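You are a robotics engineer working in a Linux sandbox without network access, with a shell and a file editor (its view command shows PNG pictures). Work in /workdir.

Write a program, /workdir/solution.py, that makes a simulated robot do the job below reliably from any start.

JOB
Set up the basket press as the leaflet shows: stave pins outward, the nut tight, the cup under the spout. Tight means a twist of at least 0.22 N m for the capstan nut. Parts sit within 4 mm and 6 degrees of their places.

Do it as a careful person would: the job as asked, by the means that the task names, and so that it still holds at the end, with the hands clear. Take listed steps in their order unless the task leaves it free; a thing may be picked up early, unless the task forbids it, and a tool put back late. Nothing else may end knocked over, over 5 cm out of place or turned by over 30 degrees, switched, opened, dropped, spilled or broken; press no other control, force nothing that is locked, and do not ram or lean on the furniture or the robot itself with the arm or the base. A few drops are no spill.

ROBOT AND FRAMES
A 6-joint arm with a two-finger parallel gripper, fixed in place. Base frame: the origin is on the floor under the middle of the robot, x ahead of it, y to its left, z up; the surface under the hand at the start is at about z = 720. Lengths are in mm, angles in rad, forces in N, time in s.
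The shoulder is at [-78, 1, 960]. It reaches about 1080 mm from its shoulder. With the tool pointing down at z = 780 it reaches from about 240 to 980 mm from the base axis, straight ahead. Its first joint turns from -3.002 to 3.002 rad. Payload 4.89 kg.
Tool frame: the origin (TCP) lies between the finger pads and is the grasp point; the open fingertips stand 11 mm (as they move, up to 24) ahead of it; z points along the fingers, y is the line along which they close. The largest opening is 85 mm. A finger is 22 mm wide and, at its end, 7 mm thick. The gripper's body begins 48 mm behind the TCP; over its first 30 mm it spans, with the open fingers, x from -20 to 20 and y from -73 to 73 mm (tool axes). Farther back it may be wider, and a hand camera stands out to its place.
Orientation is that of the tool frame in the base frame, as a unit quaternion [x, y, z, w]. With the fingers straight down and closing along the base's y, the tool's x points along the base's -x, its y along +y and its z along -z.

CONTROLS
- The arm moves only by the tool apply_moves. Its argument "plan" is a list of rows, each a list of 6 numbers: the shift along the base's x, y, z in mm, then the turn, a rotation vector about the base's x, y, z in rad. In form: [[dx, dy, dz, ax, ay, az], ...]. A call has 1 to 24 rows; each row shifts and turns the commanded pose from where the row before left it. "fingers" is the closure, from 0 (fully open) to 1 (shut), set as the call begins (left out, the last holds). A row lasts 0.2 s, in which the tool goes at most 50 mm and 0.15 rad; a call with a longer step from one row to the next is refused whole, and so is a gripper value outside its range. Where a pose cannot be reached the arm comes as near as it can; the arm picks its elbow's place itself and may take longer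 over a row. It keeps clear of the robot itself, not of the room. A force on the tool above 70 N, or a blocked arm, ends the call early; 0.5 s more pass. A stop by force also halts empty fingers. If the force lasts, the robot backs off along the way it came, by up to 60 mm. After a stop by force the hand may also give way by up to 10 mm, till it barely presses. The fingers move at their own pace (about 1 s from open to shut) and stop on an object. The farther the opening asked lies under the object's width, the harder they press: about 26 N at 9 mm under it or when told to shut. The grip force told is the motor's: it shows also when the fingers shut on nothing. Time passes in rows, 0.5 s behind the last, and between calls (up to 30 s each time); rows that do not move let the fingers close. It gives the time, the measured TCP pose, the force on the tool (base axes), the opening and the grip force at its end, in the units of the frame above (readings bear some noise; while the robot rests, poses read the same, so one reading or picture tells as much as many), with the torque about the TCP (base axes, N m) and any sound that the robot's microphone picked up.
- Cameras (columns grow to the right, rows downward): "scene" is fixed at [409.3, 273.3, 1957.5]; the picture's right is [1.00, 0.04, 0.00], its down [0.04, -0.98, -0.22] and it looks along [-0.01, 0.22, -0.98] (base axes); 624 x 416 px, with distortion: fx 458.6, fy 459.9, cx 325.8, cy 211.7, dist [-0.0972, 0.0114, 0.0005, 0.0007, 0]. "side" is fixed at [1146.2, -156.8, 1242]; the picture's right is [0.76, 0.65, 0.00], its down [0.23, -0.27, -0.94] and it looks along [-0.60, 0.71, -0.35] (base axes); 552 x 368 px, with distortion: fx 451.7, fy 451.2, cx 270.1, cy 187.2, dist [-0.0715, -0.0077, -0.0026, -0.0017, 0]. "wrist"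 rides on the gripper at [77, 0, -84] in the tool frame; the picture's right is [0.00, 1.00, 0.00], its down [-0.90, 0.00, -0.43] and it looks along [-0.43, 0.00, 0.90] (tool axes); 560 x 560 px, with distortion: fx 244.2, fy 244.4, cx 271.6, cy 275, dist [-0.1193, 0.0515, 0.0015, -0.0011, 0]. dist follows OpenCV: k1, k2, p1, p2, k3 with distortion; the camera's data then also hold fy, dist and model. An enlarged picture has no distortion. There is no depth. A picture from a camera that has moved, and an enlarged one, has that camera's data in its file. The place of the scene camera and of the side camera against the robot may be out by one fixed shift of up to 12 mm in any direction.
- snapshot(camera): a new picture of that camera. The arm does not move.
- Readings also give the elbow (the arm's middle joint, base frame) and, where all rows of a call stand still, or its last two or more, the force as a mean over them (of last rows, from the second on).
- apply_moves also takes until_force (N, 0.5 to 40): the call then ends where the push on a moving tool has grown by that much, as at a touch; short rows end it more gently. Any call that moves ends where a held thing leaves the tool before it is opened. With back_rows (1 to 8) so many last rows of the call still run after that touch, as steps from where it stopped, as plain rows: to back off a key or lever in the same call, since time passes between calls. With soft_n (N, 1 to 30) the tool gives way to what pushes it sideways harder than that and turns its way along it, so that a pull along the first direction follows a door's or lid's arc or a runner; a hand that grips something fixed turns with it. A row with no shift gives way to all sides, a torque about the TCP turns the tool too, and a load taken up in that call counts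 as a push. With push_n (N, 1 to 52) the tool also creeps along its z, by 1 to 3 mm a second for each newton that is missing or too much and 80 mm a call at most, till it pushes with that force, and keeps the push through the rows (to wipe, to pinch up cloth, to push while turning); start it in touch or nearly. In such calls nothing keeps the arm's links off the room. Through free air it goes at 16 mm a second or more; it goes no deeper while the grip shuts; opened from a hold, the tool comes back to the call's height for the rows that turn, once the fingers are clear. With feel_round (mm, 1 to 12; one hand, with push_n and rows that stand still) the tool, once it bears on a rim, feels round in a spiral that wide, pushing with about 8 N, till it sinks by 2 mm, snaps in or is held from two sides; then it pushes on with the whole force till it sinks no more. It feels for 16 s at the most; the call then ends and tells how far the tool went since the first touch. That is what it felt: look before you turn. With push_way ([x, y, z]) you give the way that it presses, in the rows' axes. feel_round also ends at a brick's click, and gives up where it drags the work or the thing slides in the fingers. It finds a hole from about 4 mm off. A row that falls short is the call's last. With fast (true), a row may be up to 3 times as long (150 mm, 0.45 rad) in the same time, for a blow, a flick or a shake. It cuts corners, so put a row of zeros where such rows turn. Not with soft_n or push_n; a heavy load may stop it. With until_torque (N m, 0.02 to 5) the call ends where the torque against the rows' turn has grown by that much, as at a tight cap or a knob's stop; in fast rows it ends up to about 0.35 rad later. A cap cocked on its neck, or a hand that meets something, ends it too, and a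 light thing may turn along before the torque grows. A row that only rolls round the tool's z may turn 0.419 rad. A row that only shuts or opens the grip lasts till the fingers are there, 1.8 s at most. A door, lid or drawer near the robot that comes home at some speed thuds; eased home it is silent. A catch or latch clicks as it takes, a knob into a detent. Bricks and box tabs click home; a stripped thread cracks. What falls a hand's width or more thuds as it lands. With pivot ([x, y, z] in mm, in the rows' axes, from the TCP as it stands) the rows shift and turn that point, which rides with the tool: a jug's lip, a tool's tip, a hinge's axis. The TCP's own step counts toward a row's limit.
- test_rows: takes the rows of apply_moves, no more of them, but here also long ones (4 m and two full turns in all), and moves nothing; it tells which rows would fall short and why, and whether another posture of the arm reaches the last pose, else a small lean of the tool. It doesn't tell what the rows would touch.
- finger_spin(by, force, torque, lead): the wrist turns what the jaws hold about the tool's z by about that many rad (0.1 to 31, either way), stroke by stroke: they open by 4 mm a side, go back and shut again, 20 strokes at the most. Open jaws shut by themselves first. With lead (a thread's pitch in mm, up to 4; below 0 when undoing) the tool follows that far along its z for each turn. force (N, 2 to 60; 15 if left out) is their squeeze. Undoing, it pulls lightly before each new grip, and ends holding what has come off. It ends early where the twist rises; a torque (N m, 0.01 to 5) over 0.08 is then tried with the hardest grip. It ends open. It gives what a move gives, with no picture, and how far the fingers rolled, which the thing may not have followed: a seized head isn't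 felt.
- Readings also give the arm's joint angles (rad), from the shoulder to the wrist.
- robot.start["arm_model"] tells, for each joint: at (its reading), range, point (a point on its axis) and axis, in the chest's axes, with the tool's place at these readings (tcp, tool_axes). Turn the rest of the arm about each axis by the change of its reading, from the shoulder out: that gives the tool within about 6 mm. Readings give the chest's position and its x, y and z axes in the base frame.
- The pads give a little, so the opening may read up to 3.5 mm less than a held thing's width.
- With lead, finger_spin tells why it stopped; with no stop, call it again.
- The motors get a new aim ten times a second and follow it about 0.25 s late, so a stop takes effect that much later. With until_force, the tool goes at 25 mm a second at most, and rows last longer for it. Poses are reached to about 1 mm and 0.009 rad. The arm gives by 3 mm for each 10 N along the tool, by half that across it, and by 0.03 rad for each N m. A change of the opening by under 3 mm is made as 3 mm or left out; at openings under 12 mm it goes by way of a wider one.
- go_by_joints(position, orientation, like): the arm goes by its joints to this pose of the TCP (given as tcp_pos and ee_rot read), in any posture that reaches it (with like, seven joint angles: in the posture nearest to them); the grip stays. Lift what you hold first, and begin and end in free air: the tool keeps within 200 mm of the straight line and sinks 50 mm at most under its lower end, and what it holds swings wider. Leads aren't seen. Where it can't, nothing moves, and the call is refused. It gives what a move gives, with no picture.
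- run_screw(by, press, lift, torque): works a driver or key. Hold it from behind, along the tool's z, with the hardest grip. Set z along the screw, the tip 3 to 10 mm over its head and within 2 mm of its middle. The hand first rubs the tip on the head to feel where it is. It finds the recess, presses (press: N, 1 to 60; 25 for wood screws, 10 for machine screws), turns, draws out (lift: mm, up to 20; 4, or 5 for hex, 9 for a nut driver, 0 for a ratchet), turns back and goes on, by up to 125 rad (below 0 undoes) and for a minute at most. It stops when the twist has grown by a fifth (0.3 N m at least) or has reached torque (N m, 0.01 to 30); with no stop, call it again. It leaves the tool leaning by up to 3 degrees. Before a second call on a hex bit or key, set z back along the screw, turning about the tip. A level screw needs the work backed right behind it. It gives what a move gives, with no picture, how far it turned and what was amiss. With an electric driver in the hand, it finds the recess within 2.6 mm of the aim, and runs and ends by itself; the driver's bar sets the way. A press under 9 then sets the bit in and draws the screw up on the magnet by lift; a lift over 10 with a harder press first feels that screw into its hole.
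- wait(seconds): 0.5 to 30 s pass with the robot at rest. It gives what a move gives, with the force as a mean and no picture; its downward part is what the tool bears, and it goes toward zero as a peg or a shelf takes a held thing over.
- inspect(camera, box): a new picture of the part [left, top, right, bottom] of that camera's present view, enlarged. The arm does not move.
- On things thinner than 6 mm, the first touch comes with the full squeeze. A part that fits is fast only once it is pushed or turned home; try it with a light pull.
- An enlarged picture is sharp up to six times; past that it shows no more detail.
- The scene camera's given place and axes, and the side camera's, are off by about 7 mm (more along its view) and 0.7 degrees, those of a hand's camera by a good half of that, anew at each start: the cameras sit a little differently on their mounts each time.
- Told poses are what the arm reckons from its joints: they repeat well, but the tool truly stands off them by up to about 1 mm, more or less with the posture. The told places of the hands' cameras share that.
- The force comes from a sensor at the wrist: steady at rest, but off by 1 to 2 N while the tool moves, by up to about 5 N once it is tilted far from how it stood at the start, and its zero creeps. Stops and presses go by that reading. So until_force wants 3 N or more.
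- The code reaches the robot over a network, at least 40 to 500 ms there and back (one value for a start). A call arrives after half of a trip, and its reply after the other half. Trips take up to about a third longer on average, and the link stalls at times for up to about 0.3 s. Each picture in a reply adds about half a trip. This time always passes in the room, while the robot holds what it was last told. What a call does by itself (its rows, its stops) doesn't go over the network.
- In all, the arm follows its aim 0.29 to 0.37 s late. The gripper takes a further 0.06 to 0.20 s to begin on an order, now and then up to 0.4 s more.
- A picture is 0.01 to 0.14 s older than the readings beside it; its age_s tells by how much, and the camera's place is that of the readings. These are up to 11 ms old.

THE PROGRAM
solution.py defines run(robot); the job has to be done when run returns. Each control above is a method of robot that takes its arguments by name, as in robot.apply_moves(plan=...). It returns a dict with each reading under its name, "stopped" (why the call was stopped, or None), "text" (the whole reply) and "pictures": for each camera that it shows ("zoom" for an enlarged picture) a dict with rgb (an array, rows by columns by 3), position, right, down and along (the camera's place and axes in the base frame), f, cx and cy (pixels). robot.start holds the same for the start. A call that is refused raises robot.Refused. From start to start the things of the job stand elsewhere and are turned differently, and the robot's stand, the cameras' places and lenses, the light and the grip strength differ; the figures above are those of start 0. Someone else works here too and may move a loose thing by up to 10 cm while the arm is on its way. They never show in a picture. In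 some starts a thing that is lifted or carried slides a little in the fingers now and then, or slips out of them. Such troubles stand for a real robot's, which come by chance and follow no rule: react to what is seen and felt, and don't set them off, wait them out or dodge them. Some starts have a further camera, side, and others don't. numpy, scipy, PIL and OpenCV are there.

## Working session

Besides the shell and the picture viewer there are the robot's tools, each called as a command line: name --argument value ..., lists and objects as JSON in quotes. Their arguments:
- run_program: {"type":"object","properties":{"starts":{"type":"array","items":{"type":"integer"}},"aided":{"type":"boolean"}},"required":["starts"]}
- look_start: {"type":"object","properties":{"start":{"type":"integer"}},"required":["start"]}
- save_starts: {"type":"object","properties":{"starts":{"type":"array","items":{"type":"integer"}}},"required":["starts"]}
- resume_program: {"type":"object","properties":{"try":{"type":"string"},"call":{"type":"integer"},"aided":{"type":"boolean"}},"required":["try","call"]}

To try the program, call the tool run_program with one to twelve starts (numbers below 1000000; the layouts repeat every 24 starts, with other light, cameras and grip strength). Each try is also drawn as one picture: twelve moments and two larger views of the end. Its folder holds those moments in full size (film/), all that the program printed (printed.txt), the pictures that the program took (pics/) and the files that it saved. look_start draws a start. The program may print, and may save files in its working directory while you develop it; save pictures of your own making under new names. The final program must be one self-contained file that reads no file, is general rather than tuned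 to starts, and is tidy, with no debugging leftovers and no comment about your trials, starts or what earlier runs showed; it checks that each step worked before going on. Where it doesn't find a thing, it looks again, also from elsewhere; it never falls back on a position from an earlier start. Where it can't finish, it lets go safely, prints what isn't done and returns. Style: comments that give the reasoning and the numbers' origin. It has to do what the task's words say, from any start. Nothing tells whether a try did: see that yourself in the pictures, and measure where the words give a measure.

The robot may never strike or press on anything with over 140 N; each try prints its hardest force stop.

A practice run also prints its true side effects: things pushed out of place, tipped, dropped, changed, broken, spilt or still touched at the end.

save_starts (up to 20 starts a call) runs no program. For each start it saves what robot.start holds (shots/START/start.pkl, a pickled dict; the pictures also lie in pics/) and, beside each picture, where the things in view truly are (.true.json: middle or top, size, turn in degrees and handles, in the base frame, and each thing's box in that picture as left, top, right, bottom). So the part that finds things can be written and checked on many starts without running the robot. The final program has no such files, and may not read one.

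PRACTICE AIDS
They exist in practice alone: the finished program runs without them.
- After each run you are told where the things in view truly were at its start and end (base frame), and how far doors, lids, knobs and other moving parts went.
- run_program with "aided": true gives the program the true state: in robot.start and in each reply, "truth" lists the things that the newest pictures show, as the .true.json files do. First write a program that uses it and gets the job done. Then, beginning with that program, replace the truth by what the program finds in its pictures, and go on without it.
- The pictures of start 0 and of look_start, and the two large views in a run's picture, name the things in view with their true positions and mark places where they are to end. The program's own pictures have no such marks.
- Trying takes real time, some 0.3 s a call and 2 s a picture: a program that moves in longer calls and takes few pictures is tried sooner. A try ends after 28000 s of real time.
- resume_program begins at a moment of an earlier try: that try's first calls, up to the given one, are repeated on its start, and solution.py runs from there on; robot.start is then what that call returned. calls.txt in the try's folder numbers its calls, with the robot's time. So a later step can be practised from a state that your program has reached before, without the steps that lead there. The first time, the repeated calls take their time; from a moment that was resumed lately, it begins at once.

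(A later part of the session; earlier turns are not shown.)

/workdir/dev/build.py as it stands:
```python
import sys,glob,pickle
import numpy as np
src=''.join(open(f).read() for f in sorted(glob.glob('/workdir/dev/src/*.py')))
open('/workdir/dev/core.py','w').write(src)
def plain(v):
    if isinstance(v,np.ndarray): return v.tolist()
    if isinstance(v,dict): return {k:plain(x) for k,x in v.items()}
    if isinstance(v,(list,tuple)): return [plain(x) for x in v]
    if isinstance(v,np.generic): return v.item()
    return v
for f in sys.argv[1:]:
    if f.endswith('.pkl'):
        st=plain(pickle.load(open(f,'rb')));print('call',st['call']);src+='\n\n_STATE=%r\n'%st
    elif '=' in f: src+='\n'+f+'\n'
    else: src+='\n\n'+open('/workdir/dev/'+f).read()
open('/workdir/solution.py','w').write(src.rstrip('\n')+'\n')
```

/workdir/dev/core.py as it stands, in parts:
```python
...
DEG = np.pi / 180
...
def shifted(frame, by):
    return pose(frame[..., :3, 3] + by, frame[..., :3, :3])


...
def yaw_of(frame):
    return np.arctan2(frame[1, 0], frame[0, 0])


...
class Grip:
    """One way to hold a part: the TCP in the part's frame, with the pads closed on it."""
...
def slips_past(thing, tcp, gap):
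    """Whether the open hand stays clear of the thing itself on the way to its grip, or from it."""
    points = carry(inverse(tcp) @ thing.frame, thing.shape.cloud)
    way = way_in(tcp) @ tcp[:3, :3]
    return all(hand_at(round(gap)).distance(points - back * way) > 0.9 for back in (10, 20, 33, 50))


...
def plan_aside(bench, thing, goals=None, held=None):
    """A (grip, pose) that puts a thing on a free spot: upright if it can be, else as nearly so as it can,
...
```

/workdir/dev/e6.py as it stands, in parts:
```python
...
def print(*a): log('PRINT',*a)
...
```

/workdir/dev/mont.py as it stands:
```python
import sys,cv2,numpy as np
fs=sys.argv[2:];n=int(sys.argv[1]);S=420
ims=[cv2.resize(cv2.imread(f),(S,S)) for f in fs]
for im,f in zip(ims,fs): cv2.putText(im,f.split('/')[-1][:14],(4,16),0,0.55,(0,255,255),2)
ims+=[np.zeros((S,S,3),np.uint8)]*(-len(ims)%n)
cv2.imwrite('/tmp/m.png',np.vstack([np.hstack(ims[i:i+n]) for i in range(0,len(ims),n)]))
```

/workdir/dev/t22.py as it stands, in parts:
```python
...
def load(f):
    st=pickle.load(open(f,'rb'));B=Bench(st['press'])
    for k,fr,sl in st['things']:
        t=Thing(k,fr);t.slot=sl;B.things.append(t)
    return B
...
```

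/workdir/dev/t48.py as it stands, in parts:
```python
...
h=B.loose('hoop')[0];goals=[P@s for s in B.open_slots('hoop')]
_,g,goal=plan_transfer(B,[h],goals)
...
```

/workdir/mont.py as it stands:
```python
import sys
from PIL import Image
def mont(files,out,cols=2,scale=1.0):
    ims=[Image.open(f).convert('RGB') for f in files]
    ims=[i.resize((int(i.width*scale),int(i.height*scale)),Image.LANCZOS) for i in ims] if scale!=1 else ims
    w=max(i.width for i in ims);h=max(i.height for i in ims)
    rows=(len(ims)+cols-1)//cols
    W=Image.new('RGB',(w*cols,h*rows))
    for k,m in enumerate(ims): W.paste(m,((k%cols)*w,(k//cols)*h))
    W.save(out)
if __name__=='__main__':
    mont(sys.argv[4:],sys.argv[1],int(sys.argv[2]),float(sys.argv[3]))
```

```bash
cd /workdir/dev; tail -n 40 ../runs/039_start45/log.txt | cut -c1-220; cat hooks.py | head -120; cat e6.py
```

```text
[ 690]      rows t=772 3 0 {} -> [-138.59 -204.24   99.3 ] F [ 0.58 -1.79 -0.26] T [0.22, 0.05, 0.09] gap 9.9 
[ 691]    taken sup 0.79
[ 693]   INSERT [39.44 54.29 72.  ] -36 call 350
[ 700]    load ok [ 0.    0.38  0.    0.02 -0.   -0.04] sup 0.74 v046
[ 706]    load ok [ 0.   -0.39 -0.   -0.2  -0.   -0.07] sup 0.66 v047
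[ 707]    press [-0.23 -0.75 -0.26]
[ 709]    lower 21.3 F [ 0.8 -1.3 -0.2]
[ 711]      rows t=794 14 None {'until_force': 4} -> [ 36.71  55.43 189.4 ] F [ 0.4 -0.5  0.4] T [0.07, 0.05, 0.01] gap 9.9 stopped in row 4: touch
[ 711]    lower 18.4 F [ 0.4 -0.5  0.4]
[ 714]    lower 21.1 F [ 0.9 -1.2 -0.4]
[ 717]      rows t=802 14 None {'until_force': 4} -> [ 37.21  54.83 171.4 ] F [ 0.6 -1.7  0.9] T [0.22, 0.07, 0.05] gap 9.9 stopped in row 14: touch
[ 717]    lower 0.4 F [ 0.6 -1.7  0.9]
[ 721]    fit stave moved [ 0.64 -0.56  0.    0.    0.    0.04] score 0.63 v048
[ 721] STEP stave call 369 t 807.6 MB 399
[ 722] PICK stave [ 55.91 159.14  49.  ] tilt 0 lean 7 pad [-0.39  0.   87.97] w 10 26 call 369
[ 725]    fit stave moved [-0.29 -0.53 -0.   -0.    0.   -0.58] score 0.81 v049
[ 730]      rows t=824 3 0 {} -> [ 55.25 161.76 102.7 ] F [ 0.49 -1.13 -0.46] T [0.16, 0.06, 0.01] gap 9.9 
[ 731]    taken sup 0.79
[ 732]   INSERT [ 39.44 -54.29  72.  ] -144 call 377
[ 738]    load SLID [-0.79 -0.58 -0.94  0.07  0.85  0.31] sup 0.82 v050
[ 743]    load ok [-0.    0.03  0.   -0.04  0.   -0.03] sup 0.80 v051
[ 744]    press [ 0.21 -0.11  0.14]
[ 747]    lower 21.7 F [-0.3 -1.  -0.7]
[ 750]      rows t=846 14 None {'until_force': 4} -> [ 42.68 -53.26 174.7 ] F [ 0.8 -0.4 -0.3] T [0.06, 0.1, -0.01] gap 9.9 stopped in row 14: touch
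[ 750]    lower -1.0 F [ 0.8 -0.4 -0.3]
[ 754]    fit stave moved [ 0.25  0.56  0.   -0.    0.   -0.63] score 0.73 v052
[ 754] STEP hoop call 391 t 851.4 MB 399
[ 755] PICK hoop [396.43 155.56   9.  ] tilt 0 lean 15 pad [-91.78   0.    14.9 ] w 14 30 call 391
[ 758]    fit hoop moved [ 0.04 -0.19  0.   -0.    0.   -0.14] score 0.68 v053
[ 763]      rows t=866 3 0 {} -> [302.78 140.14  29.  ] F [ 0.59 -2.17 -0.73] T [0.23, -0.07, -0.01] gap 14.1 
[ 764]    taken sup 0.56
[ 769]    load SLID [ -4.95   0.25 -20.03  -0.04  14.36  -0.02] sup 0.77 v054
[ 778]    SWUNG? [-10.03   0.12 -40.9    0.1   25.89   0.04] -0.02 0.86 v055
[ 778]    load SLID [ -9.83   0.36 -40.8    0.11  25.89   0.  ] sup 0.83 v056
[ 778]   INSERT [ -0.   -0.  144.2] 180 call 404
[ 778]    NOROUTE
[ 790]    SHORT at [444.5 610.7 967.7] 240.8, 182.1, 1298.9] | joints allow a turn about the tool's z of: [5.411, -0.524] | chest position: [0.5, -0.6, 960.0] | chest axes: [[1.0, -0.0001, -0.0007], [0.0001, 1.0, 0.0008]
[ 790] PRINT Trying again: the arm doesn't get where it should.
[ 794]    load SLID [ -2.17   0.35  30.98   0.4  -19.23   0.15] sup 0.43 v057
[ 794] GAVE UP no place is found to set the hoop down
import pickle as _pk, time as _time, builtins as _bi, traceback as _tb
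np.set_printoptions(suppress=True,precision=2,linewidth=220)
_LOG=open('log.txt','a');_T0=_time.time();_JOB=[None];_N=[0]
def log(*a): _bi.print('[%4d]'%(_time.time()-_T0),*a,file=_LOG,flush=True)
def _wrap(owner,name,after=None,before=None):
    f=getattr(owner,name) if owner else globals()[name]
    def g(*a,**k):
        s=before(*a,**k) if before else None
        r=f(*a,**k)
        if after: after(r,s,*a,**k)
        return r
    setattr(owner,name,g) if owner else globals().__setitem__(name,g)
def _d(A,B): return np.r_[(inverse(A)@B)[:3,3],Rotation.from_matrix((inverse(A)@B)[:3,:3]).as_rotvec()/DEG]
def _draw(view,items,tag):
    im=view.raw.copy()
    for shape,frame,col in items:
        o=Outline(view,shape,frame)
        for q in view.project(carry(frame,o.points)): cv2.circle(im,tuple(np.int32(q*16).tolist()),12,col,-1,cv2.LINE_AA,4)
    _N[0]+=1;cv2.imwrite('v%03d_%s.jpg'%(_N[0],tag),im[...,::-1]);return 'v%03d'%_N[0]
_wrap(None,'swung',lambda r,s,shape,frame,view,pads,others:log('   SWUNG?',_d(frame,r),'%.2f %.2f'%(edge_support(shape,frame,[view],others)[0],edge_support(shape,r,[view],others)[0]),_draw(view,[(shape,r,(0,255,0))],'swung')))
_oi=OutOfReach.__init__
def _oi2(s,*a): _oi(s,*a);log('   SHORT at',_JOB[0].arm.tcp[:3,3],_JOB[0].arm.reply['text'][-200:].replace('\n',' | '))
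OutOfReach.__init__=_oi2
def _gr(r,s,shape,frame,views,others=(),spread=None,*a):
    if spread is TAKEN: log('   taken sup %.2f'%edge_support(shape,r,views,others)[0])
_wrap(None,'refine',lambda r,s,*a,**k:_gr(r,s,*a))
_wrap(Job,'hook',lambda r,s,j,g:log('   hooked',_P(j.arm.tcp[:3,3]),j.arm.force),lambda j,g:log('   HOOK sag %.0f'%(j.sag()/DEG),_P(j.arm.tcp[:3,3])))
_wrap(Job,'__init__',lambda r,s,j,*a:_JOB.__setitem__(0,j))
def _rows(r,s,arm,plan,gap=None,**k):
    r=arm.reply
    extra=[l for l in r['text'].split('\n') if l.split(':')[0] not in('t','tcp_pos','ee_rot','force','mean force','torque','finger_gap','grip_force','joint angles','elbow','chest position','chest axes') and not l.startswith('joints allow') and l.strip()]
    if r['stopped'] or k.get('push_n') or k.get('until_torque') or gap==0 or 'sound' in r['text'] or 'leant' in r['text']:
        log('     rows t=%.0f'%r['t'],len(plan),gap,k,'->',carry(inverse(_JOB[0].bench.press),arm.tcp[:3,3]) if _JOB[0].bench else arm.tcp[:3,3],'F',arm.force,'T',np.round(arm.torque,3).tolist(),'gap',arm.gap,' | '.join(extra).replace('the force on the tool changed by as much as was asked; the commanded pose now lies on the row\'s line, as far along as the tool got','touch')[:260])
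_wrap(Arm,'rows',_rows)
def _P(p): return carry(inverse(_JOB[0].bench.press),p)
def _fit(r,s,kind,frame,views,*a,**k):
    if len(views)==1: log('   fit',kind,'moved',_d(frame,r[0]),'score %.2f'%r[1],_draw(views[0],[(SHAPES[kind],r[0],(0,255,0))],kind))
    elif _DET[0]>1: log('   cand',kind,_P(carry(r[0],SHAPES[kind].middle)),'score %.2f'%r[1])
_wrap(None,'fit',_fit)
_DET=[0];_LAST=[None]
_wrap(Eyes,'look',lambda r,s,*a,**k:_LAST.__setitem__(0,r))
def _cl(r,s,j):
    d=_d(s,j.held);t=j.arm.tcp
    log('   load','SLID' if length(d[:3])>1.2 else 'ok',d,'sup %.2f'%edge_support(j.load.shape.fine,t@j.seen,[_LAST[0]],j.bench.solids(j.load))[0],_draw(_LAST[0],[(j.load.shape,t@j.seen,(0,255,0))],'held'))
_wrap(Job,'check_load',_cl,lambda j:j.held)
_wrap(Job,'local_press',lambda r,s,j:log('   press',_d(j.bench.press,r)[:3]))
_wrap(Job,'lower',lambda r,s,j,*a:log('   lower %.1f'%r,'F',j.arm.force))
_wrap(Job,'find_press',lambda r,s,j:log('press',j.bench.press[:3,3],yaw_of(j.bench.press)))
_wrap(None,'spot_tray',lambda r,s,*a:log('  tray',r))
_wrap(None,'calibrate',lambda r,s,v,f:log('  calib',r[2],edge_support(PRESS,r[0],v)))
def _fp(r,s,j):
    _DET[0]=2;log('found',{k:sum(t.kind==k for t in j.bench.things) for k in COUNTS if j.bench.missing(k)},len(j.bench.things))
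_wrap(Job,'survey_bench',_fp)
_wrap(Job,'pick',None,lambda j,t,g:log('PICK',t.kind,_P(t.middle),'tilt %.0f lean %.0f'%(tilt_of(t.frame)/DEG,lean_of(t.frame@g.local)/DEG),'pad',carry(g.local,[0,0,tip_reach(g.width)-10]),'w',g.width,g.wide,'call',_CALLS[0]))
_wrap(Job,'insert',None,lambda j,s:log('  INSERT',s[:3,3],round(yaw_of(s)/DEG),'call',_CALLS[0]))
_wrap(Job,'set_down',None,lambda j,g:log('  SETDOWN',(inverse(j.bench.press)@g)[:3,3],'tilt %.0f'%(tilt_of(g)/DEG),'call',_CALLS[0]))
_wrap(Job,'stroke',lambda r,s,j,nut,pace:log('   stroke',r,_d(j.bench.press,nut.frame)))
_wrap(Job,'twist',lambda r,s,j:log('   twist %.3f'%r,'gap',j.arm.gap))
_wrap(Terrain,'route',lambda r,s,*a:r is None and log('   NOROUTE'))
def _save(j,name):
    _pk.dump(dict(call=_CALLS[0],press=j.bench.press,mount=j.eyes.mount,blue=j.eyes.blue,doubts=j.doubts,tight=j.tight,things=[(t.kind,t.frame,t.slot) for t in j.bench.things]),open('state_%s.pkl'%name,'wb'))
def _state(j,kind):
    log('STEP',kind,'call',_CALLS[0],'t',j.arm.reply['t'],'MB',__import__('resource').getrusage(0).ru_maxrss>>10);_save(j,'%04d_%s'%(_CALLS[0],kind))
_wrap(Job,'advance',None,_state)
_wrap(Job,'screw',None,lambda j:_state(j,'screw'))
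_wrap(Job,'finished',lambda r,s,j:log('FINAL',r,[(t.kind,np.round(_d(j.bench.press@t.slot,t.frame),1).tolist()) for t in j.bench.things if t.slot is not None and t.kind in('block','hoop','cup')]),lambda j:_state(j,'final'))
_wrap(Job,'drag',lambda r,s,j,t:log('DRAG',t.kind,r))
_wrap(None,'seek',lambda r,s,kind,views,*a:log('   seek',kind,_P(carry(r[0],SHAPES[kind].middle)),'tilt %.0f score %.2f'%(tilt_of(r[0])/DEG,r[1]),_draw(views[-1],[(SHAPES[kind],r[0],(0,255,0))],'seek')))
_wrap(Job,'take_stock',lambda r,s,*a:r and log('   doubted',[(t.kind,_P(t.middle).round().tolist(),round(sc,2)) for sc,t in r]))
def _review(j,point):
    log('REVIEW',_P(point),'call',_CALLS[0]);d=j.doubts;j.doubts=d+[point];_save(j,'%04d_review'%_CALLS[0]);j.doubts=d
_wrap(Job,'review',None,_review)
_wrap(Job,'search',None,lambda j,*a:(log('SEARCH','call',_CALLS[0]),_save(j,'%04d_search'%_CALLS[0])))
def _dump(j,views,name,**more):
    _pk.dump(dict(more,truth=list(_TRUTH),press=j.bench.press,things=[(t.kind,t.frame,t.slot) for t in j.bench.things],views=[{k:x for k,x in v.__dict__.items() if k not in('rgb','hue','grain','hand_triangles')} for v in views]),open(name,'wb'))
def print(*a): log('PRINT',*a)
_CALLS=[0];_TRUTH=[];_LIMIT=[5400]
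class _Count:
    def __init__(s,r):
        s.r=r;s.start=r.start;s.Refused=r.Refused;s.extra=0
        if 'wrist' not in (r.start.get('pictures') or {}): s.start=dict(r.start,pictures=r.snapshot(camera='wrist')['pictures']);_CALLS[0]+=1
    def __getattr__(s,n):
        f=getattr(s.r,n)
        def g(**k):
            if _time.time()-_T0>_LIMIT[0]: raise RuntimeError('dev time guard')
            _CALLS[0]+=1;r=f(**k)
            for t in r.get('truth') or []: _TRUTH.append(t)
            return r
        return g
def _restore(j,st):
    j.bench=Bench(np.array(st['press']));j.eyes.mount=np.array(st['mount']);j.eyes.blue=np.array(st['blue']);_CALLS[0]+=st['call'];_DET[0]=2
    j.tight=st.get('tight',False);j.doubts=[np.array(p) for p in st.get('doubts',[])]
    for k,f,sl in st['things']:
        t=Thing(k,np.array(f));t.slot=None if sl is None else np.array(sl);j.bench.things.append(t)
def run(robot):
    global _T0;_T0=_time.time()
    j=Job(_Count(robot))
    try:
        if '_STATE' in globals(): _restore(j,_STATE);j.carry_on()
        else: j.work()
        log('DONE')
    except GiveUp as e: log('GAVE UP',e)
    except Exception: log(_tb.format_exc()[-900:])
```

```bash
cd /workdir/dev; ls ../runs/039_start45 | tail -n 30; ls ../runs/038_start45 | head; tail -n 22 ../runs/039_start45/calls.txt | cut -c1-200; cat ../runs/038_start45/printed.txt
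```

```text
v028_stave.jpg
v029_stave.jpg
v030_held.jpg
v031_held.jpg
v032_stave.jpg
v033_stave.jpg
v034_held.jpg
v035_held.jpg
v036_stave.jpg
v037_stave.jpg
v038_held.jpg
v039_held.jpg
v040_stave.jpg
v041_stave.jpg
v042_held.jpg
v043_held.jpg
v044_stave.jpg
v045_stave.jpg
v046_held.jpg
v047_held.jpg
v048_stave.jpg
v049_stave.jpg
v050_held.jpg
v051_held.jpg
v052_stave.jpg
v053_hoop.jpg
v054_held.jpg
v055_swung.jpg
v056_held.jpg
v057_held.jpg
calls.txt
film
film.png
pics
printed.txt
solution.py
387 845.7 s apply_moves
388 847.6 s apply_moves
389 849.7 s apply_moves
390 851.4 s apply_moves
391 851.8 s inspect
392 855.9 s apply_moves
393 856.3 s inspect
394 857.8 s apply_moves
395 862.6 s apply_moves
396 864.0 s apply_moves
397 866.1 s apply_moves
398 866.5 s inspect
399 868.2 s apply_moves
400 870.0 s apply_moves
401 870.5 s inspect
402 874.3 s apply_moves
403 874.7 s inspect
404 876.4 s inspect
405 883.0 s apply_moves
406 886.3 s apply_moves
407 887.8 s apply_moves
408 888.2 s inspect
Trying again: the bag has left the fingers.
Trying again: the hand met something on its way.
Trying again: the hoop has left the fingers.
Trying again: the hoop has left the fingers.
Trying again: the hand met something on its way.
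Trying again: the hand met something on its way.
Trying again: the hand met something on its way.
Trying again: the hand met something on its way.
Trying again: the hand met something on its way.
Trying again: the hand met something on its way.
Trying again: the hand met something on its way.
Trying again: the hand met something on its way.
Trying again: the hand met something on its way.
Trying again: the hand met something on its way.
Trying again: the hand met something on its way.
Trying again: the hand met something on its way.
Trying again: the hoop has left the fingers.
Trying again: the arm doesn't get where it should.
Trying again: the hand met something on its way.
Trying again: the hoop isn't seen in its place.
Trying again: the hand met something on its way.
Trying again: the hand met something on its way.
Trying again: the hand met something on its way.
The press is set up.
```

```bash
cd /workdir/dev; python3 mont.py 4 ../runs/039_start45/v054_held.jpg ../runs/039_start45/v056_held.jpg ../runs/039_start45/v057_held.jpg ../runs/039_start45/v053_hoop.jpg; ls ../runs/038_start45/film | head -20; ls ../runs/038_start45/pics | wc -l; grep -n "" ../runs/038_start45/calls.txt | tail -n 3
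```

```text
00_0s.png
01_48s.png
02_125s.png
03_264s.png
04_418s.png
05_650s.png
06_912s.png
07_1128s.png
08_1391s.png
09_1925s.png
10_2368s.png
11_2805s.png
666
1192:1192 2798.9 s inspect
1193:1193 2804.6 s apply_moves
1194:1194 2805.0 s inspect
```

View /tmp/m.png

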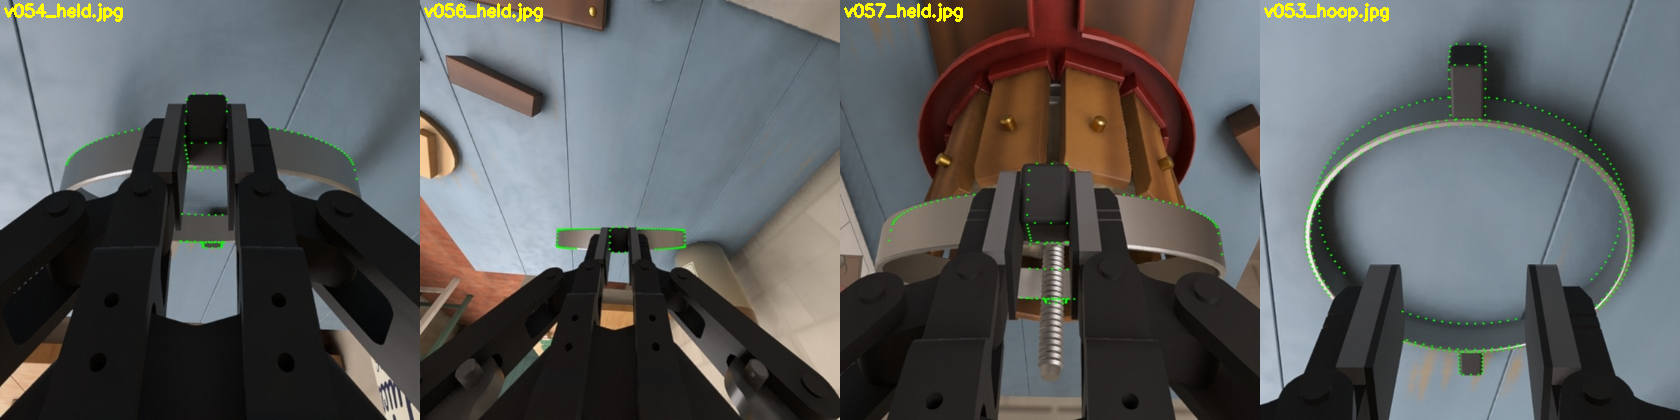

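```bash
cd /workdir/dev; cat >> t48.py <<'E'
for d in ([1.5,0,0],[-1.5,0,0],[0,0,1.5],[0,0,-1.5],[.8,0,0],[-.8,0,0],[0,.8,0]):
    hg=Grip(h.shape,shifted(g.local,np.array(d)),14,0,False,8)
    print(d,plan_aside(B,h,held=hg) is not None, slips_past(h,h.frame@hg.local,hg.slack))
E
python3 build.py hooks.py e6.py >/dev/null; python3 t48.py | tail -n 9; awk '{printf "%s:%s%s ", $1,int($2),substr($4,1,1)} END {print ""}' ../runs/038_start45/calls.txt | tr ' ' '\n' | sed -n 415,760p | tr '\n' ' '
```

```text
spots [array([-550.,   35.,    0.]), array([-550.,  -40.,   -0.]), array([-550.,  110.,    0.]), array([-505., -100.,    0.]), array([-535.,  170.,    0.]), array([470.,  35.,   0.]), array([350., 200.,   0.]), array([455.,  95.,   0.])]
True
[1.5, 0, 0] False False
[-1.5, 0, 0] True True
[0, 0, 1.5] True True
[0, 0, -1.5] True True
[0.8, 0, 0] False False
[-0.8, 0, 0] True True
[0, 0.8, 0] True False
415:905i 416:911a 417:916a 418:916i 419:922a 420:923i 421:939a 422:939i 423:941a 424:945a 425:947a 426:949a 427:949i 428:951a 429:953a 430:953i 431:957a 432:962a 433:962i 434:965a 435:965i 436:968a 437:969i 438:972a 439:973i 440:976a 441:976i 442:982a 443:987a 444:987i 445:993a 446:994i 447:1009a 448:1010i 449:1011a 450:1016a 451:1018a 452:1020a 453:1020i 454:1022a 455:1024a 456:1024i 457:1027a 458:1028i 459:1029i 460:1036a 461:1051a 462:1051i 463:1057a 464:1065a 465:1066a 466:1068a 467:1070a 468:1072a 469:1074a 470:1076a 471:1078a 472:1080a 473:1081a 474:1083a 475:1083i 476:1084i 477:1087a 478:1089a 479:1089i 480:1090i 481:1095a 482:1096a 483:1097i 484:1098i 485:1100a 486:1102a 487:1102i 488:1103i 489:1105a 490:1107a 491:1107i 492:1108i 493:1110a 494:1112a 495:1112i 496:1113i 497:1116a 498:1117a 499:1117i 500:1119i 501:1121a 502:1122a 503:1123i 504:1124i 505:1126a 506:1128a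 507:1128i 508:1129i 509:1132a 510:1133a 511:1134i 512:1135i 513:1137a 514:1139a 515:1139i 516:1140i 517:1143a 518:1144a 519:1145i 520:1147i 521:1169a 522:1171a 523:1178a 524:1183a 525:1183i 526:1187a 527:1187i 528:1191a 529:1191i 530:1194a 531:1195i 532:1198a 533:1199i 534:1202a 535:1202i 536:1209a 537:1211a 538:1212i 539:1248a 540:1249a 541:1250i 542:1256a 543:1261a 544:1261i 545:1264a 546:1265i 547:1268a 548:1269i 549:1272a 550:1272i 551:1279a 552:1283a 553:1284i 554:1289a 555:1290i 556:1302a 557:1303a 558:1308a 559:1309a 560:1311a 561:1312i 562:1313a 563:1318a 564:1328a 565:1333a 566:1334i 567:1334i 568:1340a 569:1344a 570:1346a 571:1348a 572:1350a 573:1350i 574:1356a 575:1358a 576:1359i 577:1362a 578:1363i 579:1366a 580:1366i 581:1370a 582:1370i 583:1373a 584:1374i 585:1380a 586:1385a 587:1385i 588:1391a 589:1391i 590:1406a 591:1407i 592:1409a 593:1410i 594:1412a 595:1413i 596:1416a 597:1416i 598:1419a 599:1419i 600:1422a 601:1423i 602:1425a 603:1425i 604:1428a 605:1428i 606:1430a 607:1431i 608:1433a 609:1434i 610:1437a 611:1437i 612:1440a 613:1440i 614:1443a 615:1443i 616:1446a 617:1446i 618:1449a 619:1449i 620:1451a 621:1452i 622:1454a 623:1455i 624:1457a 625:1458i 626:1460a 627:1461i 628:1463a 629:1463i 630:1466a 631:1466i 632:1480a 633:1482a 634:1482i 635:1484a 636:1489a 637:1490a 638:1492a 639:1493i 640:1495a 641:1496a 642:1497i 643:1501a 644:1501i 645:1509a 646:1513a 647:1515a 648:1515i 649:1518a 650:1520a 651:1520i 652:1543a 653:1549a 654:1550i 655:1557a 656:1558a 657:1562a 658:1564a 659:1566a 660:1567a 661:1568i 662:1574a 663:1579a 664:1580i 665:1582a 666:1583i 667:1586a 668:1586i 669:1590a 670:1590i 671:1593a 672:1594i 673:1600a 674:1605a 675:1605i 676:1611a 677:1611i 678:1618a 679:1618i 680:1620a 681:1625a 682:1626a 683:1628a 684:1629i 685:1631a 686:1632a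 687:1633i 688:1637a 689:1638i 690:1639i 691:1646a 692:1660a 693:1661i 694:1668a 695:1676a 696:1677a 697:1679a 698:1681a 699:1683a 700:1685a 701:1688a 702:1690a 703:1692a 704:1694a 705:1696a 706:1698a 707:1701a 708:1702a 709:1703i 710:1707a 711:1707i 712:1711a 713:1711i 714:1714a 715:1715i 716:1718a 717:1718i 718:1722a 719:1722i 720:1725a 721:1726i 722:1732a 723:1732i 724:1766a 725:1767i 726:1768a 727:1773a 728:1774a 729:1777a 730:1777i 731:1779a 732:1781a 733:1783a 734:1783i 735:1786a 736:1787a 737:1788i 738:1797a 739:1798a 740:1799i 741:1814a 742:1819a 743:1819i 744:1830a 745:1831a 746:1834a 747:1836a 748:1838a 749:1840a 750:1840i 751:1846a 752:1852a 753:1852i 754:1855a 755:1856i 756:1859a 757:1859i 758:1863a 759:1863i 760:1866a 
```

```bash
cd /workdir/dev; ls ../runs/038_start45/pics | sed -n 1,12p; python3 - <<'E'
import re,glob,json
calls=[l.split() for l in open('../runs/038_start45/calls.txt')]
pics=[c for c in calls if c[3] in('inspect','snapshot')]
fs=sorted(glob.glob('../runs/038_start45/pics/*.png'));print(len(pics),len(fs),fs[:4],fs[-1])
for i,c in enumerate(pics):
    if 455<int(c[0])<525: print(i,c[0],end=' | ')
E
```

```text
000_scene.json
000_scene.png
000_side.json
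000_side.png
000_wrist.json
000_wrist.png
001_scene.json
001_scene.png
005_zoom.json
005_zoom.png
008_zoom.json
008_zoom.png
330 333 ['../runs/038_start45/pics/000_scene.png', '../runs/038_start45/pics/000_side.png', '../runs/038_start45/pics/000_wrist.png', '../runs/038_start45/pics/001_scene.png'] ../runs/038_start45/pics/994_zoom.png
144 456 | 145 458 | 146 459 | 147 462 | 148 475 | 149 476 | 150 479 | 151 480 | 152 483 | 153 484 | 154 487 | 155 488 | 156 491 | 157 492 | 158 495 | 159 496 | 160 499 | 161 500 | 162 503 | 163 504 | 164 507 | 165 508 | 166 511 | 167 512 | 168 515 | 169 516 | 170 519 | 171 520 | 
```

```bash
cd /workdir/dev; D=../runs/038_start45/pics; python3 mont.py 4 $D/459_zoom.png $D/462_zoom.png $D/476_zoom.png $D/480_zoom.png $D/492_zoom.png $D/504_zoom.png $D/516_zoom.png $D/520_zoom.png; python3 - <<'E'
import json,numpy as np
for n in (459,462,476,480,484,488,492,496,500,504,508,512,516,520):
    j=json.load(open('../runs/038_start45/pics/%d_zoom.json'%n));print(n,np.round(j['position']),np.round(j['along'],2))
E
```

```text
459 [-239.  485. 1070.] [ 0.09  0.77 -0.64][ WARN:0@0.015] global loadsave.cpp:275 findDecoder imread_('../runs/038_start45/pics/462_zoom.png'): can't open/read file: check file path/integrity
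Traceback (most recent call last):
  File "/workdir/dev/mont.py", line 3, in <module>
    ims=[cv2.resize(cv2.imread(f),(S,S)) for f in fs]
         ~~~~~~~~~~^^^^^^^^^^^^^^^^^^^^^
cv2.error: OpenCV(4.12.0) /io/opencv/modules/imgproc/src/resize.cpp:4208: error: (-215:Assertion failed) !ssize.empty() in function 'resize'

Traceback (most recent call last):
  File "<stdin>", line 3, in <module>
FileNotFoundError: [Errno 2] No such file or directory: '../runs/038_start45/pics/462_zoom.json'
```

View /tmp/m.png

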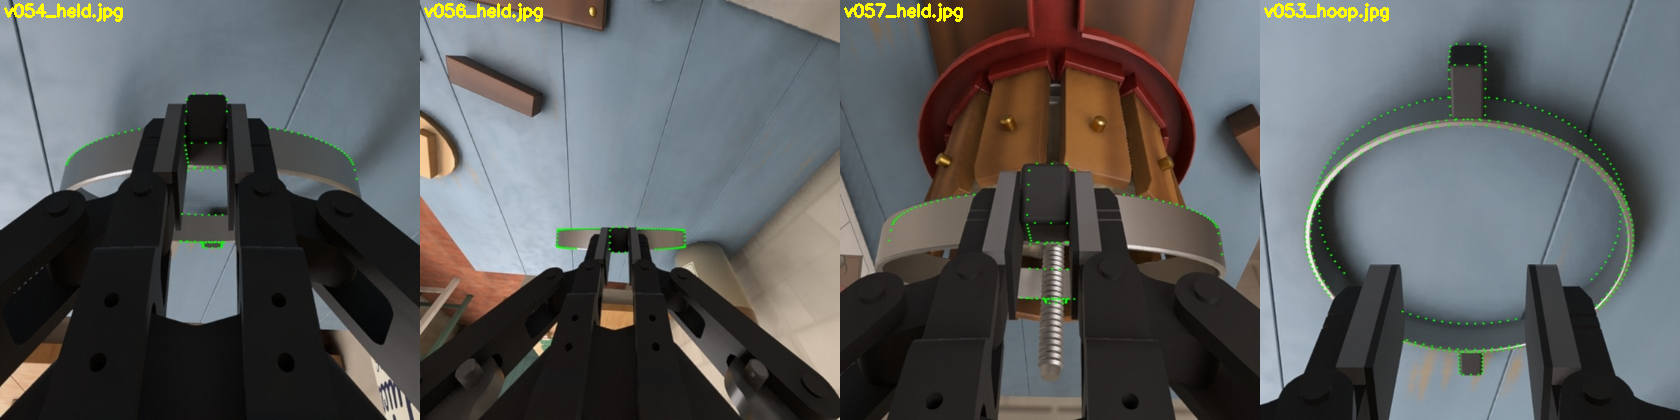

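```bash
cd /workdir/dev; python3 - <<'E'
import json,numpy as np,glob,os,subprocess
fs=sorted(glob.glob('../runs/038_start45/pics/*_zoom.json'),key=lambda f:int(os.path.basename(f).split('_')[0]))
sel=[]
for f in fs:
    n=int(os.path.basename(f).split('_')[0])
    if 395<n<535:
        j=json.load(open(f));print(n,np.round(j['position']),np.round(j['along'],2),end=' | ');sel.append(f[:-4]+'png')
E
```

```text
397 [ 318.  521. 1088.] [ 0.26  0.18 -0.95] | 399 [538. 736. 922.] [ 0.64  0.1  -0.76] | 404 [538. 738. 811.] [ 0.64  0.1  -0.76] | 407 [537. 738. 859.] [ 0.64  0.11 -0.76] | 409 [537. 737. 989.] [ 0.64  0.11 -0.76] | 410 [537. 737. 989.] [ 0.64  0.11 -0.76] | 414 [ 120.  615. 1038.] [ 0.65 -0.   -0.76] | 417 [-254.  459.  973.] [ 0.12  0.64 -0.76] | 418 [-254.  460.  973.] [ 0.12  0.64 -0.76] | 426 [-252.  459.  912.] [ 0.11  0.64 -0.76] | 429 [ 173.  774. 1070.] [ 0.21 -0.74 -0.64] | 431 [  57.  655. 1070.] [ 0.75 -0.19 -0.64] | 433 [ 102.  497. 1069.] [ 0.54  0.55 -0.64] | 435 [ 262.  456. 1070.] [-0.21  0.74 -0.64] | 437 [ 378.  573. 1069.] [-0.75  0.19 -0.63] | 439 [ 334.  732. 1071.] [-0.54 -0.55 -0.64] | 441 [ 208.  578. 1128.] [ 0.11  0.41 -0.9 ] | 445 [-221.  634.  941.] [-0.08 -0.43 -0.9 ] | 450 [-222.  633.  832.] [-0.07 -0.42 -0.91] | 455 [-310.  715. 1095.] [ 0.47 -0.35 -0.81] | 457 [-272.  626. 1096.] [ 0.53  0.23 -0.82] | 459 [-239.  485. 1070.] [ 0.09  0.77 -0.64] | 461 [ -86.  550. 1070.] [-0.62  0.46 -0.63] | 463 [ -68.  713. 1070.] [-0.71 -0.31 -0.64] | 467 [-200.  812. 1096.] [ 0.47 -0.35 -0.81] | 469 [-204.  614. 1128.] [-0.17  0.39 -0.9 ] | 471 [-248.  477.  942.] [ 0.07  0.43 -0.9 ] | 476 [-249.  477.  832.] [ 0.08  0.42 -0.9 ] | 479 [-249.  476.  879.] [ 0.07  0.42 -0.9 ] | 483 [-228.  818. 1095.] [ 0.56  0.14 -0.81] | 485 [-274.  659. 1070.]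 [ 0.75  0.19 -0.64] | 487 [-160.  540. 1069.] [ 0.22  0.74 -0.63] | 489 [   0.  580. 1070.] [-0.53  0.56 -0.64] | 491 [  47.  738. 1069.] [-0.75 -0.19 -0.63] | 494 [ -68.  858. 1095.] [ 0.4  -0.42 -0.81] | 496 [-105.  662. 1130.] [-0.1   0.42 -0.9 ] | 498 [-157.  493.  942.] [-0.02  0.43 -0.9 ] | 504 [-157.  492.  831.] [-0.01  0.43 -0.9 ] | 507 [-157.  492.  880.] [-0.02  0.43 -0.9 ] | 509 [-156.  492. 1009.] [-0.02  0.43 -0.9 ] | 510 [-156.  492. 1009.] [-0.02  0.43 -0.9 ] | 513 [ 499.  612. 1297.] [-0.44  0.   -0.9 ] | 527 [ 497.  611. 1007.] [-0.42  0.01 -0.91] | 528 [ 497.  612. 1007.] [-0.42  0.01 -0.91] | 531 [ 510.  612. 1013.] [-0.42  0.   -0.91] | 532 [ 510.  612. 1013.] [-0.42  0.   -0.91] | 
```

```bash
cd /workdir/dev; D=../runs/038_start45/pics; python3 mont.py 4 $D/510_zoom.png $D/513_zoom.png $D/528_zoom.png $D/532_zoom.png $D/544_zoom.png $D/556_zoom.png $D/568_zoom.png $D/572_zoom.png; python3 - <<'E'
import json,numpy as np
for n in (510,513,528,532,536,540,544,548,552,556,560,564,568,572):
    j=json.load(open('../runs/038_start45/pics/%d_zoom.json'%n));print(n,np.round(j['position']),np.round(j['along'],2))
E
```

```text
510 [-156.  492. 1009.] [-0.02  0.43 -0.9 ]
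513 [ 499.  612. 1297.] [-0.44  0.   -0.9 ]
528 [ 497.  612. 1007.] [-0.42  0.01 -0.91]
532 [ 510.  612. 1013.] [-0.42  0.   -0.91]
536 [ 571.  613. 1019.] [-0.43  0.   -0.9 ]
540 [ 570.  613. 1024.] [-0.43  0.   -0.9 ]
544 [ 570.  613. 1030.] [-0.43  0.   -0.9 ]
548 [ 569.  614. 1036.] [-0.43  0.   -0.9 ]
552 [ 568.  613. 1042.] [-0.43  0.   -0.9 ]
556 [ 567.  614. 1047.] [-0.43  0.   -0.9 ]
560 [ 566.  613. 1053.] [-0.43  0.   -0.9 ]
564 [ 565.  612. 1063.] [-0.43  0.   -0.9 ]
568 [ 565.  614. 1069.] [-0.43  0.   -0.9 ]
572 [ 566.  613. 1080.] [-0.44  0.   -0.9 ]
```

View /tmp/m.png

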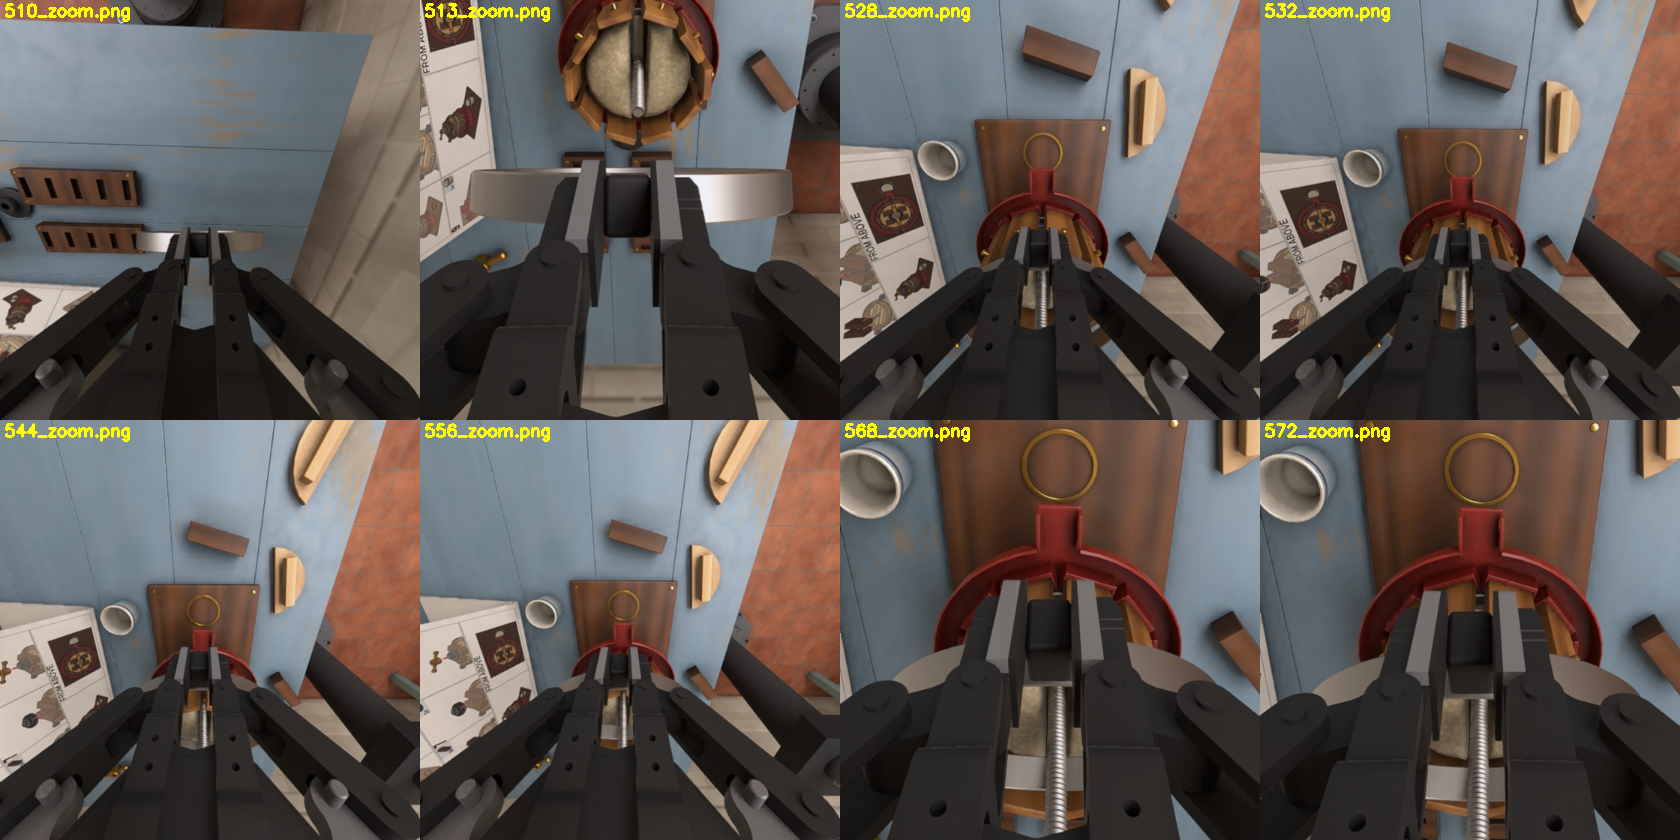

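```bash
cd /workdir/dev; grep -l "HOOK" ../runs/*/log.txt; for f in $(grep -l "HOOK" ../runs/*/log.txt); do echo == $f; grep -A7 "HOOK" $f | cut -c1-200 | head -n 24; done; python3 - <<'E'
from t22 import *
B=load('../runs/039_start45/state_0391_hoop.pkl');print(B.press[:3,3],yaw_of(B.press)/DEG)
E
for f in ../runs/03[569]_start*/log.txt; do echo -n "$(basename $(dirname $f)): "; grep -A9 "PICK hoop" $f | grep "load" | head -n 3 | sed 's/.*\[\(.*\)\] sup.*/\1/' | awk '{printf "%s ", $5}'; echo; done
```

```text
../runs/032_start36/log.txt
../runs/033_start36/log.txt
../runs/034_start36/log.txt
../runs/035_start33/log.txt
../runs/039_start55/log.txt
== ../runs/032_start36/log.txt
[  47]    HOOK sag 39 [ 95.56   0.   394.7 ]
[  69]    hooked [ 93.16   0.28 205.5 ] [-1.6  0.   1.1]
[  71]      rows t=968 1 None {'until_force': 4} -> [ 93.44   0.42 205.2 ] F [-2.7  1.   0.1] T [0.05, 0.03, 0.09] gap 13.9 stopped in row 1: touch
[  71] PRINT Trying again: the hand met something on its way.
[  79]    SWUNG? [ 10.1   -0.52 -18.7   -0.27 -11.04   0.12] 0.30 0.70 v005
[  79]    load SLID [  9.98  -0.43 -18.65  -0.26 -11.04   0.08] sup 0.67 v006
[  79]   SETDOWN [-550.   20.    0.] tilt 0 call 486
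[ 104]    load SLID [  6.12   0.84 -25.93   0.21 -18.26  -0.55] sup 0.81 v007
--
[ 190]    HOOK sag 39 [ 94.79  -0.07 390.6 ]
[ 211]    hooked [ 92.17  -0.85 202.2 ] [-0.7  0.6  0.7]
[ 215]    load SLID [ -5.8   -0.17 -17.27  -0.13  10.16  -0.19] sup 0.80 v013
[ 217]    press [ 0.05 -0.25  0.07]
[ 220]    lower 28.6 F [-0.9  0.   0.5]
[ 224]      rows t=1124 17 None {'until_force': 4} -> [ 93.58   0.14 171.9 ] F [-0.3  0.4  1.1] T [-0.04, 0.07, 0.01] gap 13.9 stopped in row 16: touch
[ 224]    lower 1.9 F [-0.3  0.4  1.1]
[ 228]    fit hoop moved [-2.04  0.07  0.   -0.   -0.    0.89] score 0.57 v014
== ../runs/033_start36/log.txt
[  45]    HOOK sag 35 [ 93.09  -0.07 384.1 ]
[  71]      rows t=972 6 None {'until_force': 4} -> [ 96.34  -0.49 171.3 ] F [-0.3  0.4  1.3] T [0.09, -0.01, 0.0] gap 13.9 stopped in row 6: touch
[  71]    lower -2.0 F [-0.3  0.4  1.3]
[  71]    hooked [ 96.34  -0.49 171.3 ] [-0.3  0.4  1.3]
[  75]    fit hoop moved [ 4.82  1.47  0.   -0.    0.   -0.41] score 0.68 v005
[  75] PRINT Trying again: the hoop isn't seen in its place.
[  75] REVIEW [  4.82   1.47 153.3 ] call 489
[  93]    doubted [('stave', [-64.0, -20.0, 121.0], np.float64(0.29))]
== ../runs/034_start36/log.txt
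[  43]    HOOK sag 34 [ 91.04   0.14 377.1 ]
[  70]      rows t=972 6 None {'until_force': 4} -> [ 90.54   0.21 170.6 ] F [-0.4 -0.5  1.7] T [-0.04, -0.06, 0.0] gap 13.9 stopped in row 6: touch
[  70]    lower 0.0 F [-0.4 -0.5  1.7]
[  70]    hooked [ 90.54   0.21 170.6 ] [-0.4 -0.5  1.7]
[  74]    fit hoop moved [-0.41  0.76  0.   -0.    0.   -0.54] score 0.77 v005
[  74] STEP plate call 489 t 976.7 MB 153
[  79] PICK plate [ 415.86 -170.71   14.05] tilt 0 lean 15 pad [-20.78  28.15  26.9 ] w 15.5 31.5 call 489
[  84]    fit plate moved [ 0.25  0.31 -0.   -0.    0.   -0.24] score 0.87 v006
== ../runs/035_start33/log.txt
[ 700]    HOOK sag 33 [-92.08  -0.08 361.6 ]
[ 724]      rows t=756 6 None {'until_force': 4} -> [-91.51   0.63 172.6 ] F [0.4 0.  0.3] T [0.09, 0.02, 0.02] gap 14.0 stopped in row 4: touch
[ 724]    lower 2.2 F [0.4 0.  0.3]
[ 724]    hooked [-91.51   0.63 172.6 ] [0.4 0.  0.3]
[ 728]    fit hoop moved [-0.59  0.82  0.    0.   -0.    0.38] score 0.73 v053
[ 728] STEP plate call 373 t 761.5 MB 400
[ 734] PICK plate [490.71 -78.65  14.05] tilt 0 lean 15 pad [-20.78  28.15  26.9 ] w 15.5 31.5 call 373
[ 741]    fit plate moved [ 0.39 -0.02 -0.    0.    0.   -0.07] score 0.88 v054
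== ../runs/039_start55/log.txt
[1019]    HOOK sag 38 [-90.66  -0.3  397.9 ]
[1049]      rows t=1046 6 None {'until_force': 4} -> [-91.23   0.41 172.  ] F [-0.4  0.4  0.3] T [-0.04, 0.02, -0.04] gap 14.0 stopped in row 6: touch
[1049]    lower 0.8 F [-0.4  0.4  0.3]
[1049]    hooked [-91.23   0.41 172.  ] [-0.4  0.4  0.3]
[1053]    fit hoop moved [-1.12 -0.44  0.   -0.    0.   -0.13] score 0.77 v069
[1053] STEP plate call 496 t 1051.4 MB 399
[1059] PICK plate [ 464.33 -186.09   14.05] tilt 0 lean 15 pad [20.78 28.15 26.9 ] w 15.5 31.5 call 496
[1069]    fit plate moved [ 0.   -0.39 -0.   -0.   -0.   -0.25] score 0.84 v070
[330.8  611.93 720.  ] -0.08866017380037776
035_start24: 0. -0. -0. 
035_start31: 1.4 0. 0. 
035_start32: -0. 0. -0. 
035_start33: 12.54 10.46 10.37 
035_start34: -0. 0. -0. 
035_start39: -0. 0. -0. 
035_start40: 0.62 -0.79 -0. 
035_start41: 0.09 0. -0.38 
036_start25: 0. 0. 0. 
036_start26: -0. -0. 0. 
036_start27: -0. 0. -0. 
036_start28: 0.24 0. -0. 
036_start29: 0.71 0. 0. 
036_start30: 0. 0. 0. 
036_start37: 2.03 -0. 0. 
036_start38: -0. -0. -0. 
039_start45: 14.36 25.89 
039_start50: -0. 0. 0. 
039_start51: -0. 0. -0. 
039_start52: -0. -0. 0. 
039_start53: -0. -0. 0. 
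039_start54: 0. -1.7 0. 
039_start55: -14.02 -22.15 -2.26 
039_start56: 0. -0. 0. 
```

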